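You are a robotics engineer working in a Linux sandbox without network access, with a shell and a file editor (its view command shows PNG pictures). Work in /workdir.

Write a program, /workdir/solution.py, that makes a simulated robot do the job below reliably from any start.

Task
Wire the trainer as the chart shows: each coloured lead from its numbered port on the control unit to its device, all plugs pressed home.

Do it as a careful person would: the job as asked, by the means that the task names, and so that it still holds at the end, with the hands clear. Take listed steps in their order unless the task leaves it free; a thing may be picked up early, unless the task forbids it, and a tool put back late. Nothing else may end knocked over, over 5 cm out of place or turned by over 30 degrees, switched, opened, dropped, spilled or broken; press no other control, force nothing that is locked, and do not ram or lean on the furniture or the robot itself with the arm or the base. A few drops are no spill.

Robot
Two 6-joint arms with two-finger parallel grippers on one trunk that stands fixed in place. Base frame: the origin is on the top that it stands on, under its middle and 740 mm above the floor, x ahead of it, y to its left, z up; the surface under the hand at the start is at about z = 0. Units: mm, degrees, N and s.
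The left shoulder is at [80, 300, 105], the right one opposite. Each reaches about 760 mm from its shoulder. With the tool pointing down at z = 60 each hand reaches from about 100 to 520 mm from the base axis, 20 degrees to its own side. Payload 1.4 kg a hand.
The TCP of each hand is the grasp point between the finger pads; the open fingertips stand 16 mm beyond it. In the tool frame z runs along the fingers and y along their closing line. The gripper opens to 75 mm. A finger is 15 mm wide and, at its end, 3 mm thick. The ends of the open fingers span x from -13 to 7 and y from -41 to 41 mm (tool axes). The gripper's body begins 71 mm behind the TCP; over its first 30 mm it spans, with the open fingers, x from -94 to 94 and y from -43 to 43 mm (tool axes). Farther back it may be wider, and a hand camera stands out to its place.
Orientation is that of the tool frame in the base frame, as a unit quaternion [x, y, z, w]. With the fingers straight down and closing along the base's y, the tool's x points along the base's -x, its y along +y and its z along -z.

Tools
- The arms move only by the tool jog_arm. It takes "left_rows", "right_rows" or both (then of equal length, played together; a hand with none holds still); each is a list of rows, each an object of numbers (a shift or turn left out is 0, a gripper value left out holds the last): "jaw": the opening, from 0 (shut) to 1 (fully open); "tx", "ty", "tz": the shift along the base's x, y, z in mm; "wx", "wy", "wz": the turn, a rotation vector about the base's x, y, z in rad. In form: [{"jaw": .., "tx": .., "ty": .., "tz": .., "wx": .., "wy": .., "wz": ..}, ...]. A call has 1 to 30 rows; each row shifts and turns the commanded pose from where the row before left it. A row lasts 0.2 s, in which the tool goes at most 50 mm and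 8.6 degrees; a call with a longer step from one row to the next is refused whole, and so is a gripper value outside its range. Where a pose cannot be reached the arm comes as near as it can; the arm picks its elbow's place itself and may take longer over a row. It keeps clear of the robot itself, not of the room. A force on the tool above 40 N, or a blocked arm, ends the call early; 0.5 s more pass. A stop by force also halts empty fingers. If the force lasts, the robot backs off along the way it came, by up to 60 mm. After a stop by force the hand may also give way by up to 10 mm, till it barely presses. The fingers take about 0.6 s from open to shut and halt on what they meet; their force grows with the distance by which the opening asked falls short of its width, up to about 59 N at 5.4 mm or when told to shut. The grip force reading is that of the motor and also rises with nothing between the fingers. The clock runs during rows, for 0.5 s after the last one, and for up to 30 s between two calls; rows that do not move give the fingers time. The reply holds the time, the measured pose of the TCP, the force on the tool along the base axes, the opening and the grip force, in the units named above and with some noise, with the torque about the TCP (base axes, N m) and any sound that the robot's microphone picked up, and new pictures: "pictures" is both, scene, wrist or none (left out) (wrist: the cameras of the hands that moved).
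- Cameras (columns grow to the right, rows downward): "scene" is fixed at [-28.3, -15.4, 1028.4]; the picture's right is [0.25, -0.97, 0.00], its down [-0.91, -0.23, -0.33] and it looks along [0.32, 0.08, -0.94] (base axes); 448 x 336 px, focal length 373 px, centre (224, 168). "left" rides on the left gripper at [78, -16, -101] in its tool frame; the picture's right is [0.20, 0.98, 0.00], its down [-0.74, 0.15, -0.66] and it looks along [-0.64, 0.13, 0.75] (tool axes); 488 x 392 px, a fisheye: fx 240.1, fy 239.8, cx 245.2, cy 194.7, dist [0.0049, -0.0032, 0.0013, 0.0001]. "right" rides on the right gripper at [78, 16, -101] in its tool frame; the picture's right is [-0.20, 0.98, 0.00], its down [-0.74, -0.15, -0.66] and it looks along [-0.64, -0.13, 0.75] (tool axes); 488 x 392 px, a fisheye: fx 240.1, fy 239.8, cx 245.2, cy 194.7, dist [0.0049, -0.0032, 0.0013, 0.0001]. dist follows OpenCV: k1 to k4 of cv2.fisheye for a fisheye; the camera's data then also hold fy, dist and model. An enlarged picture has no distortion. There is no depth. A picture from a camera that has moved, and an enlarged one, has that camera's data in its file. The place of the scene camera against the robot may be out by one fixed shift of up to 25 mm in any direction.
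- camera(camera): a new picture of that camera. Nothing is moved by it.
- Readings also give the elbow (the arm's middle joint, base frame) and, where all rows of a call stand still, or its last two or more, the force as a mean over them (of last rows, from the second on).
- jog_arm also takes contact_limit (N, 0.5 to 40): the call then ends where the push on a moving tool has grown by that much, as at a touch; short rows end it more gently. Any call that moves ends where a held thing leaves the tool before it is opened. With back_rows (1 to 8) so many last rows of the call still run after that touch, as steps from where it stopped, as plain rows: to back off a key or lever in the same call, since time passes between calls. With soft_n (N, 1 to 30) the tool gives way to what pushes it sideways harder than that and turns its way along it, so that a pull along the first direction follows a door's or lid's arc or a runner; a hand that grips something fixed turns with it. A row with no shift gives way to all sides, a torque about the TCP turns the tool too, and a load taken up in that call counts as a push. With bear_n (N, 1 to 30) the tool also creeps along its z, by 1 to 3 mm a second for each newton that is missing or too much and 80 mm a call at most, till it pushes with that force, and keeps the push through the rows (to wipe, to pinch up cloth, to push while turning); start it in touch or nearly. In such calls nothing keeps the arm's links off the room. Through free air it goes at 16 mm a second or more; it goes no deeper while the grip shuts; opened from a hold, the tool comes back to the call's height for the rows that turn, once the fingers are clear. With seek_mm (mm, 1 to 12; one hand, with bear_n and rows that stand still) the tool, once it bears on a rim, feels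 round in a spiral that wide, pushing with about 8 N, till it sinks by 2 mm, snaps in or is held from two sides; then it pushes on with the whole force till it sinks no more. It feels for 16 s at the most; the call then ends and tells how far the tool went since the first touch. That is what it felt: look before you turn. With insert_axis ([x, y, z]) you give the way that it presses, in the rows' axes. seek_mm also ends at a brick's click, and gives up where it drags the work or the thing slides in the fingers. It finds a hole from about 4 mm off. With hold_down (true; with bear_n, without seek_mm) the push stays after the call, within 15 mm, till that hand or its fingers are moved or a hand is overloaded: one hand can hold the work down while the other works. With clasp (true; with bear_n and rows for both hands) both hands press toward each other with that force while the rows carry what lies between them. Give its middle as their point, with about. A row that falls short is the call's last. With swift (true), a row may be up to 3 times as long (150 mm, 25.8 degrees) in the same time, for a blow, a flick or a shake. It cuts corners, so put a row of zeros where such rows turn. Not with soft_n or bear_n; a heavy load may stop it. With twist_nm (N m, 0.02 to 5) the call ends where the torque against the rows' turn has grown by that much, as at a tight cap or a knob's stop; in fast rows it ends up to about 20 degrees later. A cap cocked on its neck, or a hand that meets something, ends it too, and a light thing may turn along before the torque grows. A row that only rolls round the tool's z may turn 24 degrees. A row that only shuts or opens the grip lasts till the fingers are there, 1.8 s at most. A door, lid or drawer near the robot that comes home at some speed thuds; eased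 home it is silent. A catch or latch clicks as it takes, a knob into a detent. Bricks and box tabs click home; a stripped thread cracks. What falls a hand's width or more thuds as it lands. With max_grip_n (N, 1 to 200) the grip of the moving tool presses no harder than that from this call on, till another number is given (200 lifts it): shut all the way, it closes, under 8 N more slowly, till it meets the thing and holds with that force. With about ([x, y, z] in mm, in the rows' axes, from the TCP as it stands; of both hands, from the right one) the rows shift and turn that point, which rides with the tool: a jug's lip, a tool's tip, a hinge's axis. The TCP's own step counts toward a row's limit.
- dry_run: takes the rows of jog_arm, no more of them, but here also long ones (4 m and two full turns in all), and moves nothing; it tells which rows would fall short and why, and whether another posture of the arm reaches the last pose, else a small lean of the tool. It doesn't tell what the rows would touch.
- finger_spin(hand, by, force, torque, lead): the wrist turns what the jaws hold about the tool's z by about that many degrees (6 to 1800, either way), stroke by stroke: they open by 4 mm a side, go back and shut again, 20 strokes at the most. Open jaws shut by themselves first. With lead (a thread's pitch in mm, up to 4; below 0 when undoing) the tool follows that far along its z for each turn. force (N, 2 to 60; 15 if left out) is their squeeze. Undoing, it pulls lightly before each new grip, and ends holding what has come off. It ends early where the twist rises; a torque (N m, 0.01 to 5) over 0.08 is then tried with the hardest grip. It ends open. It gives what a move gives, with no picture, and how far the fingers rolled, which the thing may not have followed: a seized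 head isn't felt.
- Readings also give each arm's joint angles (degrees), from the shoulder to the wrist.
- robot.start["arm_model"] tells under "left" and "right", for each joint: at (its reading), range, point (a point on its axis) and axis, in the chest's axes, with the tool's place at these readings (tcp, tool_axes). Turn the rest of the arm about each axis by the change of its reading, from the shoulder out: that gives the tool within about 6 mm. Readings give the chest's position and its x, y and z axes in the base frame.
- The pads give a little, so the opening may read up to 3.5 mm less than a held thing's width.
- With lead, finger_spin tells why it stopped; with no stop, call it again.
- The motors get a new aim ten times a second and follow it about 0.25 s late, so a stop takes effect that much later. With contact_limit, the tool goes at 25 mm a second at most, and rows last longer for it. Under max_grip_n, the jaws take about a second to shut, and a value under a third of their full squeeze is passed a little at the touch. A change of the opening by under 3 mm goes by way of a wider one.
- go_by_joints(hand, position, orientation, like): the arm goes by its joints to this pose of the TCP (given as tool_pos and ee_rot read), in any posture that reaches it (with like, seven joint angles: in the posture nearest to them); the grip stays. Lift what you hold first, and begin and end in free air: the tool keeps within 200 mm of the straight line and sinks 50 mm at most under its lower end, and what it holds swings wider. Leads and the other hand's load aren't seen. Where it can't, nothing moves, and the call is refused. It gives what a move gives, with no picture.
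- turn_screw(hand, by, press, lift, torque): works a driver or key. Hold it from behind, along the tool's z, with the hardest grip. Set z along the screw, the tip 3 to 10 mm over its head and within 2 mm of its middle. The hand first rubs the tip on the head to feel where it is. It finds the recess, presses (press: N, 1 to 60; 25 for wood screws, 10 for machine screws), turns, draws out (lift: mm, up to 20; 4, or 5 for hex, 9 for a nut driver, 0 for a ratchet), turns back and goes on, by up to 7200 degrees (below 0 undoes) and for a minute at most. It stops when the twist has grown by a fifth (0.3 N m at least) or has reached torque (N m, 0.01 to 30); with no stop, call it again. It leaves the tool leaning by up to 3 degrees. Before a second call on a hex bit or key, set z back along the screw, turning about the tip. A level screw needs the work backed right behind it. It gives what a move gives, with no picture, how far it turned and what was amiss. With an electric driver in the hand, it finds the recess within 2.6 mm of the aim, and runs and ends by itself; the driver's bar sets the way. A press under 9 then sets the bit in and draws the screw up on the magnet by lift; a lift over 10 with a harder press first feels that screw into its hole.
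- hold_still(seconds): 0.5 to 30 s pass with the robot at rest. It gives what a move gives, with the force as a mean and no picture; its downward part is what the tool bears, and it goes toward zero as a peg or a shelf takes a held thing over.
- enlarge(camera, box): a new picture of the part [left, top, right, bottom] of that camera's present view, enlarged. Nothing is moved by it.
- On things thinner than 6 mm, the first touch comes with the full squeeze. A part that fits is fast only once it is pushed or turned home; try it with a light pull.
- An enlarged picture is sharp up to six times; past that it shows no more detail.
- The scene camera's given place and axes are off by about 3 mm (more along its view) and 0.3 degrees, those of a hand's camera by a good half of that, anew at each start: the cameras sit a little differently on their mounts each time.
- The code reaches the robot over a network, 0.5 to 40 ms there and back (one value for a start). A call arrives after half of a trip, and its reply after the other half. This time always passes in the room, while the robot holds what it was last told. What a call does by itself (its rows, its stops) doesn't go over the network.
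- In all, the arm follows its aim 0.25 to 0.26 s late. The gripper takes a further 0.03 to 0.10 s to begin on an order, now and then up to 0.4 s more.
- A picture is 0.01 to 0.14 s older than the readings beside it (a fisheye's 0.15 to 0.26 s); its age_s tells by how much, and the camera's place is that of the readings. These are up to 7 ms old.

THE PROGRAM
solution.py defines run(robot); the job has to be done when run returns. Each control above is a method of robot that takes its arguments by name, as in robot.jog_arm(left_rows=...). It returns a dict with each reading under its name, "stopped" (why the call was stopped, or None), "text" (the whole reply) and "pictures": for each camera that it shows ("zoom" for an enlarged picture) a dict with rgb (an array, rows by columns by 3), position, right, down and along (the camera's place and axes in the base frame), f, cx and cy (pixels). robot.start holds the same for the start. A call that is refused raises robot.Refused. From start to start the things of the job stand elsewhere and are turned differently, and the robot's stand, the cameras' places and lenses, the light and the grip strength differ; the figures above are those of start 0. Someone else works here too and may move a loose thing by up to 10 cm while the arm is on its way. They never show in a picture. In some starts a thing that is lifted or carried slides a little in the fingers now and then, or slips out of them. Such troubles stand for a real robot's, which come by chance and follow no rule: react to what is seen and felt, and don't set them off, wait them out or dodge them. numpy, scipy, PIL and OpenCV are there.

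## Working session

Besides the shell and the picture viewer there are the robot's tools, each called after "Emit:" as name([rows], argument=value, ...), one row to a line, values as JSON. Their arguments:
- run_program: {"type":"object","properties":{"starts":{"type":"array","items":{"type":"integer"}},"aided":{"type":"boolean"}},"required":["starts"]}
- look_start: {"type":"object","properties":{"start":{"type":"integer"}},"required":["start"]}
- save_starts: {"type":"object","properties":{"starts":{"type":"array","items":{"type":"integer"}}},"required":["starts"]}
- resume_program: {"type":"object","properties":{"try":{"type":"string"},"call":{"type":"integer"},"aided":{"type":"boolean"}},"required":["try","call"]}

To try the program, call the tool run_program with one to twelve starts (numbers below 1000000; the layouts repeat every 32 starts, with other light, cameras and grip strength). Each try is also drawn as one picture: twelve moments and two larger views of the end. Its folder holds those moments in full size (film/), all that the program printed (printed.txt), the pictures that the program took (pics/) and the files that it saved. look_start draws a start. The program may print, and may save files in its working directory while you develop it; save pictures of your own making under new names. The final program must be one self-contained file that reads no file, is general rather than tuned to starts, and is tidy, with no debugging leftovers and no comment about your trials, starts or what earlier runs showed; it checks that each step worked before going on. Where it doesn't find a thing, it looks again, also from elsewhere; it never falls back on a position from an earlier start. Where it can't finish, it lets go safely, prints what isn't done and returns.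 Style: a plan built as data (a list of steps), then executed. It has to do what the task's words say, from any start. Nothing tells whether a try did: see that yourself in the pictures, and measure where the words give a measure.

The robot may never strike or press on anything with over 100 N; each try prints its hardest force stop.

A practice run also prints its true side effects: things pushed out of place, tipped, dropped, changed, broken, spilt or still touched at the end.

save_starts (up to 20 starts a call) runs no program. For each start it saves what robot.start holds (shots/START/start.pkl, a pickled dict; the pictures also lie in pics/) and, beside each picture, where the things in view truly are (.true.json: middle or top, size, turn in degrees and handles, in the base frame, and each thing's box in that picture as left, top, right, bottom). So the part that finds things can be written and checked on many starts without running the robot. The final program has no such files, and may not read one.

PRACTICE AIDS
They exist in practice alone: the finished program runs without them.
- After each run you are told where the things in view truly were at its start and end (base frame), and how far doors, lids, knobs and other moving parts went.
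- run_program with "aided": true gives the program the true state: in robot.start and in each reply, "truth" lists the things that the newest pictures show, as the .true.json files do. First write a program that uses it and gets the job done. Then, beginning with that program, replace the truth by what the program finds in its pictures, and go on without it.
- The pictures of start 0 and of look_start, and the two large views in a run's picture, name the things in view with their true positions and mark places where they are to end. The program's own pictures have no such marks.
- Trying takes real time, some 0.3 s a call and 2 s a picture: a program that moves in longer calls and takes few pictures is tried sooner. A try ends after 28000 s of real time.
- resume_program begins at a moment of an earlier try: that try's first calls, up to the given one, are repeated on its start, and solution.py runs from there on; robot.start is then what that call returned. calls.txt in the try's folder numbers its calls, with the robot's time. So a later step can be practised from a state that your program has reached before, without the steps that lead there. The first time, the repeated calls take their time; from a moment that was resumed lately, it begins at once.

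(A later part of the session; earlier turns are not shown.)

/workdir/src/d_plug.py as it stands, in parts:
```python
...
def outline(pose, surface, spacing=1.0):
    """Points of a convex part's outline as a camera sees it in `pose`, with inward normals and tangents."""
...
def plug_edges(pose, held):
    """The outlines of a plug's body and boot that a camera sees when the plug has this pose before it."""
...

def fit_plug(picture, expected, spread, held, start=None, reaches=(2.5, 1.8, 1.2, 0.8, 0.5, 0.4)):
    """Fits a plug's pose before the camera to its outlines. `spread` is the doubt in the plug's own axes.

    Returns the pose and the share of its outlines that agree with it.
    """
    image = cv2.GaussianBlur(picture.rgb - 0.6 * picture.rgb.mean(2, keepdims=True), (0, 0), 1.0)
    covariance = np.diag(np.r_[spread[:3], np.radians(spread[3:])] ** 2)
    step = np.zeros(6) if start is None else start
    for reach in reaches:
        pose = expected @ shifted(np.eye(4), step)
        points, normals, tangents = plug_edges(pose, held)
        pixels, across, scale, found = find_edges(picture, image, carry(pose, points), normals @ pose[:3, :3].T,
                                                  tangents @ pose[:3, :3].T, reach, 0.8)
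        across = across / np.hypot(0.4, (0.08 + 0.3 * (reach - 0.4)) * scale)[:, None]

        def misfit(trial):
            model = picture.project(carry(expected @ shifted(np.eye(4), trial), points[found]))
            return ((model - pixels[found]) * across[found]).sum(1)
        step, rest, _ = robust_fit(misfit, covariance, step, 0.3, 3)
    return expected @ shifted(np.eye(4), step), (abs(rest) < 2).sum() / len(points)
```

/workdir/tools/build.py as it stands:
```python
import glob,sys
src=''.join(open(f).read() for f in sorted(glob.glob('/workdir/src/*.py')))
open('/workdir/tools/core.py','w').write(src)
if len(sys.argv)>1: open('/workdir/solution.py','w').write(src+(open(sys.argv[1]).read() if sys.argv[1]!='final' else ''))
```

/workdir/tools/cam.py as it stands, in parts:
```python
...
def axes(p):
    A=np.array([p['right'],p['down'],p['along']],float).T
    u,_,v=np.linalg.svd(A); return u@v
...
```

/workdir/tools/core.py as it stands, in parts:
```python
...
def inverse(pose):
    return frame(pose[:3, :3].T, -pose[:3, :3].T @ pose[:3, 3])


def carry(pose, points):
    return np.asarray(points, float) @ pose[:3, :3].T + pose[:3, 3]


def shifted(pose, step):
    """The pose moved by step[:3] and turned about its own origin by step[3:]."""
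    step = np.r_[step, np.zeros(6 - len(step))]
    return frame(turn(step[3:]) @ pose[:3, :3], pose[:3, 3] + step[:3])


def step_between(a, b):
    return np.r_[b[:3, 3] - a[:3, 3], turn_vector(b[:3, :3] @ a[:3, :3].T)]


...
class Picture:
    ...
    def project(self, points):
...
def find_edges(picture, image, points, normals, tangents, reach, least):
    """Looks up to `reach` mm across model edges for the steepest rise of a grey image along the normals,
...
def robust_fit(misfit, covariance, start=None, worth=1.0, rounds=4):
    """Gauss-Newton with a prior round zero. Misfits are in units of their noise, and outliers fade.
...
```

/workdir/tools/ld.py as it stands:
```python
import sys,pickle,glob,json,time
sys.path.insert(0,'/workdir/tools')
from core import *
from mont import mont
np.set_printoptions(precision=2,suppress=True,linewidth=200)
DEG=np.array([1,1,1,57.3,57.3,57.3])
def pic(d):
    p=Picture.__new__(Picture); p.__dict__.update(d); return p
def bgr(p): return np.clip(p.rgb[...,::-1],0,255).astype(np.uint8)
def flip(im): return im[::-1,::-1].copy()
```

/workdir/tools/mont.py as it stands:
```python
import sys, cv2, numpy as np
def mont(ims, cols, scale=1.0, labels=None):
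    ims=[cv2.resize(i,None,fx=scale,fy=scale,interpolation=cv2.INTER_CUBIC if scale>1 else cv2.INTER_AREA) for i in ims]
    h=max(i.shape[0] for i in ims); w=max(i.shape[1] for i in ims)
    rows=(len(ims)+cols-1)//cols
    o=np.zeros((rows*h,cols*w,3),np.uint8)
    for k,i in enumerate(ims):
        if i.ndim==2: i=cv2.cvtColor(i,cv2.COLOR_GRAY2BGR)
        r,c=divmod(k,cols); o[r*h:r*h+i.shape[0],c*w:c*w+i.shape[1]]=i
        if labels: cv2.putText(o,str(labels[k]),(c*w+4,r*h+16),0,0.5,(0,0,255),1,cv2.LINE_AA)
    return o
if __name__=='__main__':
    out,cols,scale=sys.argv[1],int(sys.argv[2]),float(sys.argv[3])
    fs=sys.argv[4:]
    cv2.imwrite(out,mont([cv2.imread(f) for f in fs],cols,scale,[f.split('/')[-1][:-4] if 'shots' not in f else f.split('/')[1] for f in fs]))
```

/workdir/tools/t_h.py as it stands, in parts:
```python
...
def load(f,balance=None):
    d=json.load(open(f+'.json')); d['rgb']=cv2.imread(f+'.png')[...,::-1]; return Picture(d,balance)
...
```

View /workdir/view/a.png

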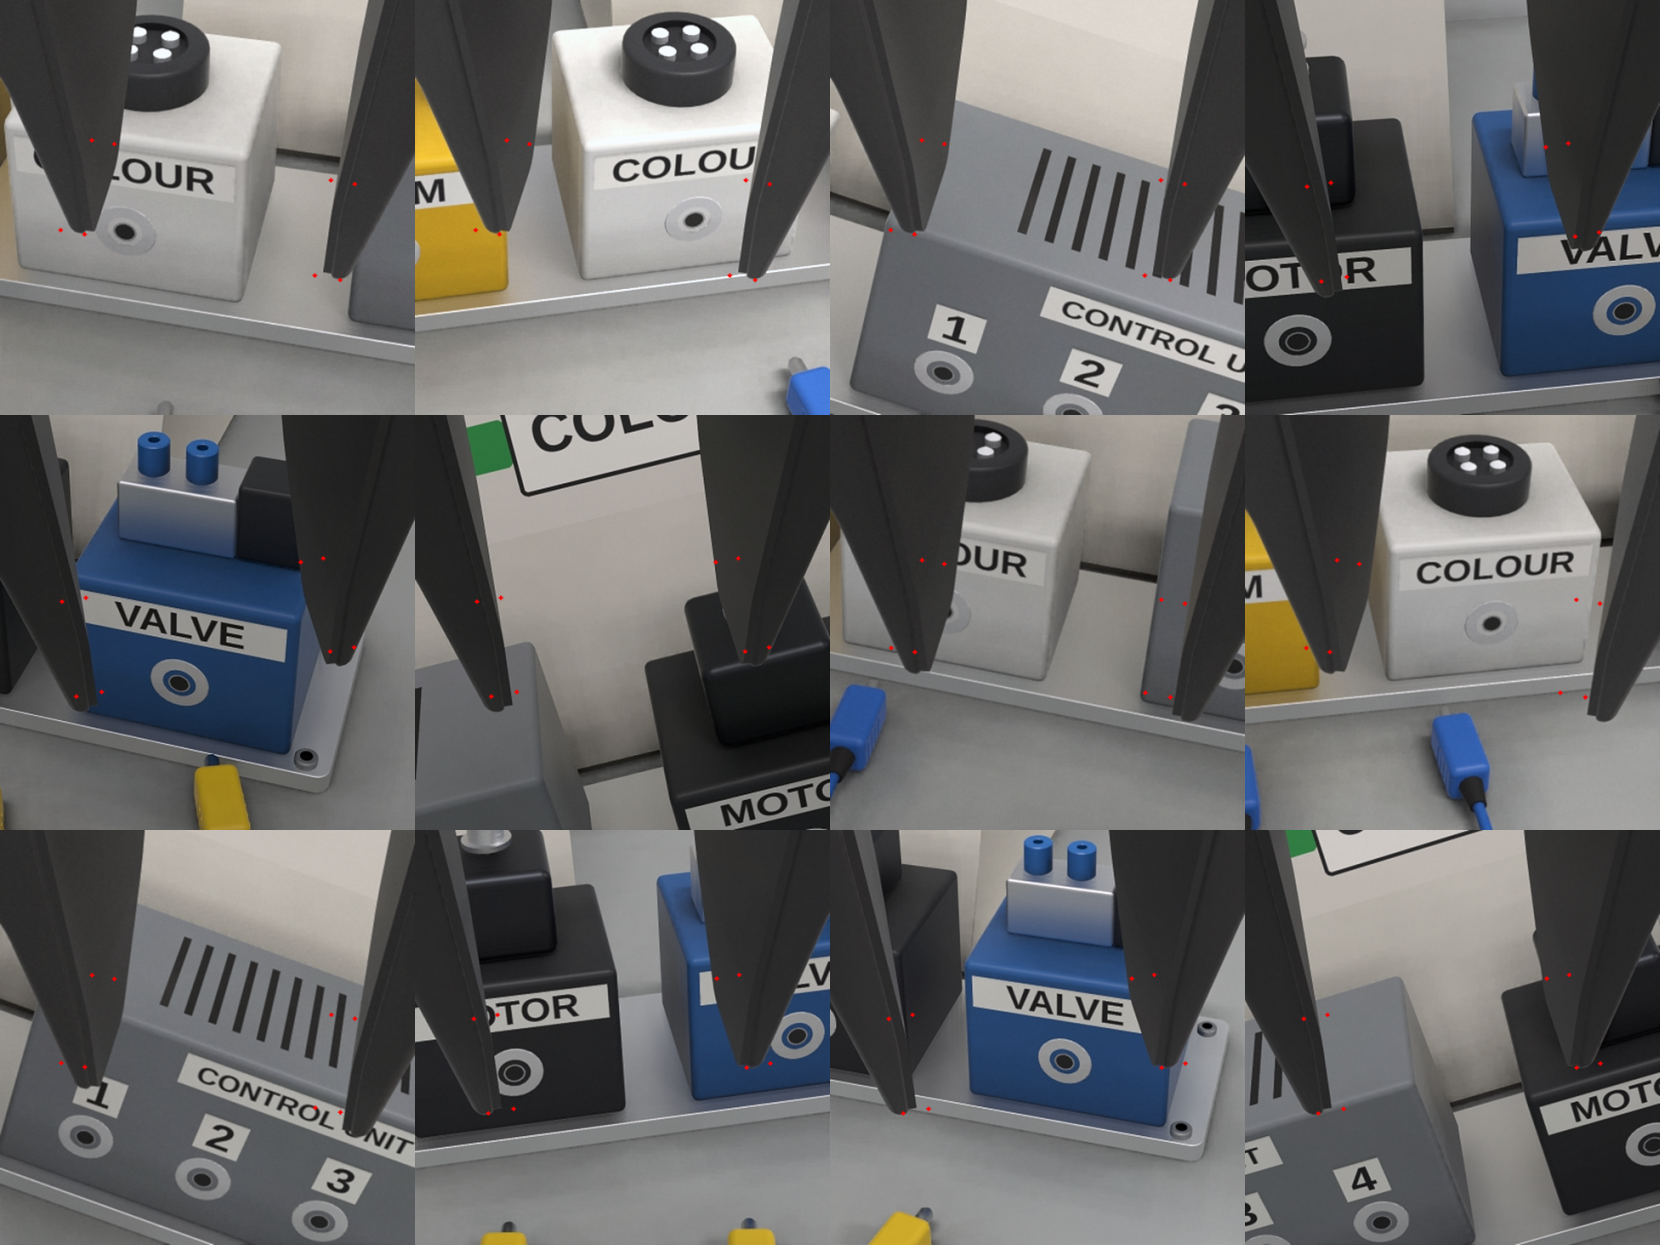

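```bash
cd /workdir; python3 - <<'E'
s=open('src/d_plug.py').read()
i=s.index('def fit_plug')
s=s[:i]+'''def fit_outlines(picture, image, edges, expected, spread, reaches, start=None):
    """Fits a thing's pose before the camera to its `edges`. `spread` is the doubt in the thing's own axes.

    Returns the pose and the share of its outlines that agree with it.
    """
    covariance = np.diag(np.r_[spread[:3], np.radians(spread[3:])] ** 2)
    step = np.zeros(6) if start is None else step_between(np.eye(4), inverse(expected) @ start)
    for reach in reaches:
        pose = expected @ shifted(np.eye(4), step)
        points, normals, tangents = edges(pose)
        pixels, across, scale, found = find_edges(picture, image, carry(pose, points), normals @ pose[:3, :3].T,
                                                  tangents @ pose[:3, :3].T, reach, 0.8)
        across = across / np.hypot(0.4, (0.08 + 0.3 * (reach - 0.4)) * scale)[:, None]

        def misfit(trial):
            model = picture.project(carry(expected @ shifted(np.eye(4), trial), points[found]))
            return ((model - pixels[found]) * across[found]).sum(1)
        step, rest, _ = robust_fit(misfit, covariance, step, 0.3, 3)
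    return expected @ shifted(np.eye(4), step), (abs(rest) < 2).sum() / len(points)


def fit_plug(picture, expected, spread, held, start=None, reaches=(2.5, 1.8, 1.2, 0.8, 0.5, 0.4)):
    image = cv2.GaussianBlur(picture.rgb - 0.6 * picture.rgb.mean(2, keepdims=True), (0, 0), 1.0)
    return fit_outlines(picture, image, lambda pose: plug_edges(pose, held), expected, spread, reaches, start)
'''
open('src/d_plug.py','w').write(s)
E
python3 tools/build.py; cd tools; cat > t_f.py <<'E'
from ld import *
from scipy.optimize import least_squares
D=[]
for s in (0,2,5,8,9,14):
    L=pickle.load(open(f'/workdir/runs/027_start{s}/f.pkl','rb'))
    for k in (0,3):
        p=pic(L[k][1]); p.rgb=np.max([l[1]['rgb'] for l in L[k:k+3]],0).astype(np.float32); D.append((p,L[k][2],np.mean([l[3] for l in L[k:k+3]])))
def corners(v):
    n0,f0,t0,tf0,n1,f1,t1,tf1,zt,y0=v
    return np.array([(n0,y0,zt),(f0,y0,zt),(n0,t0,zt),(f0,tf0,zt),(n1,y0,0),(f1,y0,0),(n1,t1,0),(f1,tf1,0)])
def edges(pose,v,op):
    E=[outline(pose,(corners(v)+[0,op/2,0])*[1,s,1],0.5) for s in (-1,1)]
    E=[np.vstack(x) for x in zip(*E)]; k=E[0][:,2]>5
    return [e[k] for e in E]
v=np.array([6,-9,2.5,2.5,8,-18,4.5,4.5,16,0.])
poses=[inverse(m) for p,m,op in D]
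for it in range(6):
    obs=[]
    for k,(p,m,op) in enumerate(D):
        im=-cv2.GaussianBlur(np.minimum(p.rgb.max(2),120),(0,0),1)
        poses[k],sh=fit_outlines(p,im,lambda P:edges(P,v,op),inverse(m),[2,2,2,.3,.3,.3],(6,4,2.5,1.5,1,.7))
        P=poses[k]; e=edges(P,v,op); px,ac,sc,f=find_edges(p,im,carry(P,e[0]),e[1]@P[:3,:3].T,e[2]@P[:3,:3].T,1.5,.8); obs.append(px[f])
        if it==5: print(round(sh,2),step_between(np.eye(4),m@P)*DEG)
    def res(x):
        r=[]
        for k,((p,m,op),px) in enumerate(zip(D,obs)):
            P=inverse(m)@shifted(m@poses[k],x[10+3*k:13+3*k])
            H=[cv2.convexHull(p.project(carry(P,(corners(x[:10])+[0,op/2,0])*[1,s,1])).astype(np.float32)) for s in (-1,1)]
            r+=[max(cv2.pointPolygonTest(h,(float(a),float(b)),True) for h in H) for a,b in px[::2]]
            r+=list((m@P)[:3,3]/1.5)
        return np.r_[r,(x[:10]-[6,-9,2.5,2.5,8,-18,4.5,4.5,16,0.])*[1,.3,.3,.3,.3,.1,.3,.3,5,5]]
    x=least_squares(res,np.r_[v,np.zeros(3*len(D))]+1e-2,diff_step=None,loss='soft_l1',x_scale=1,max_nfev=6,jac=lambda x:np.stack([(res(x+d)-r0)/.02 for r0 in [res(x)] for d in np.eye(len(x))*.02],1)).x; v=x[:10]; print(v)
ims=[]
for (p,m,op),P in list(zip(D,poses))[:4]:
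    im=cv2.resize(bgr(p),None,fx=2,fy=2,interpolation=cv2.INTER_CUBIC)
    for x in p.project(carry(P,edges(P,v,op)[0])): cv2.circle(im,tuple((x*32-8).astype(int)),20,(0,0,255),-1,cv2.LINE_AA,4)
    ims.append(flip(im)[300:760,50:920])
cv2.imwrite('/workdir/view/a.png',mont(ims,2,1))
E
time python3 t_f.py
```

```text
[  5.81  -5.16   2.68   2.51   6.1  -19.88   6.05   4.51  16.13  -0.05]
[  5.81  -5.03   2.84   2.52   5.65 -19.61   5.81   4.52  15.98  -0.01]
[  5.48  -5.41   3.01   2.5    5.35 -19.95   5.98   4.5   15.98   0.14]
[  5.58  -5.28   2.99   2.5    5.48 -19.82   5.93   4.5   16.     0.13]
[  5.55  -5.3    2.99   2.5    5.46 -19.81   5.92   4.5   16.     0.13]
1.0 [-1.97 -0.79  1.5   0.06 -0.02 -0.02]
1.0 [ 0.24  0.6   1.97 -0.04 -0.01 -0.05]
0.94 [ 3.82 -3.38 -2.91  0.05  0.   -0.08]
0.99 [-0.34  1.27 -0.5   0.   -0.01 -0.04]
0.99 [ 0.64  2.   -3.59 -0.1   0.01 -0.03]
0.93 [ 2.38  1.06 -3.37  0.09 -0.01 -0.01]
1.0 [-1.69  1.13  0.8   0.02  0.01  0.02]
0.99 [-2.49  0.21  0.13 -0.07 -0.03  0.03]
0.98 [ 0.72  0.36 -0.5  -0.05 -0.01 -0.01]
1.0 [-1.98  0.11  0.56 -0.06 -0.01  0.04]
0.99 [-1.73 -0.89 -0.18 -0.04 -0.01  0.03]
1.0 [ 2.26 -1.03  2.6  -0.01  0.01 -0.  ]
[  5.62  -5.23   2.97   2.5    5.53 -19.68   5.89   4.5   15.98   0.11]
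real	0m5.010s
user	0m7.259s
sys	0m0.096s
```

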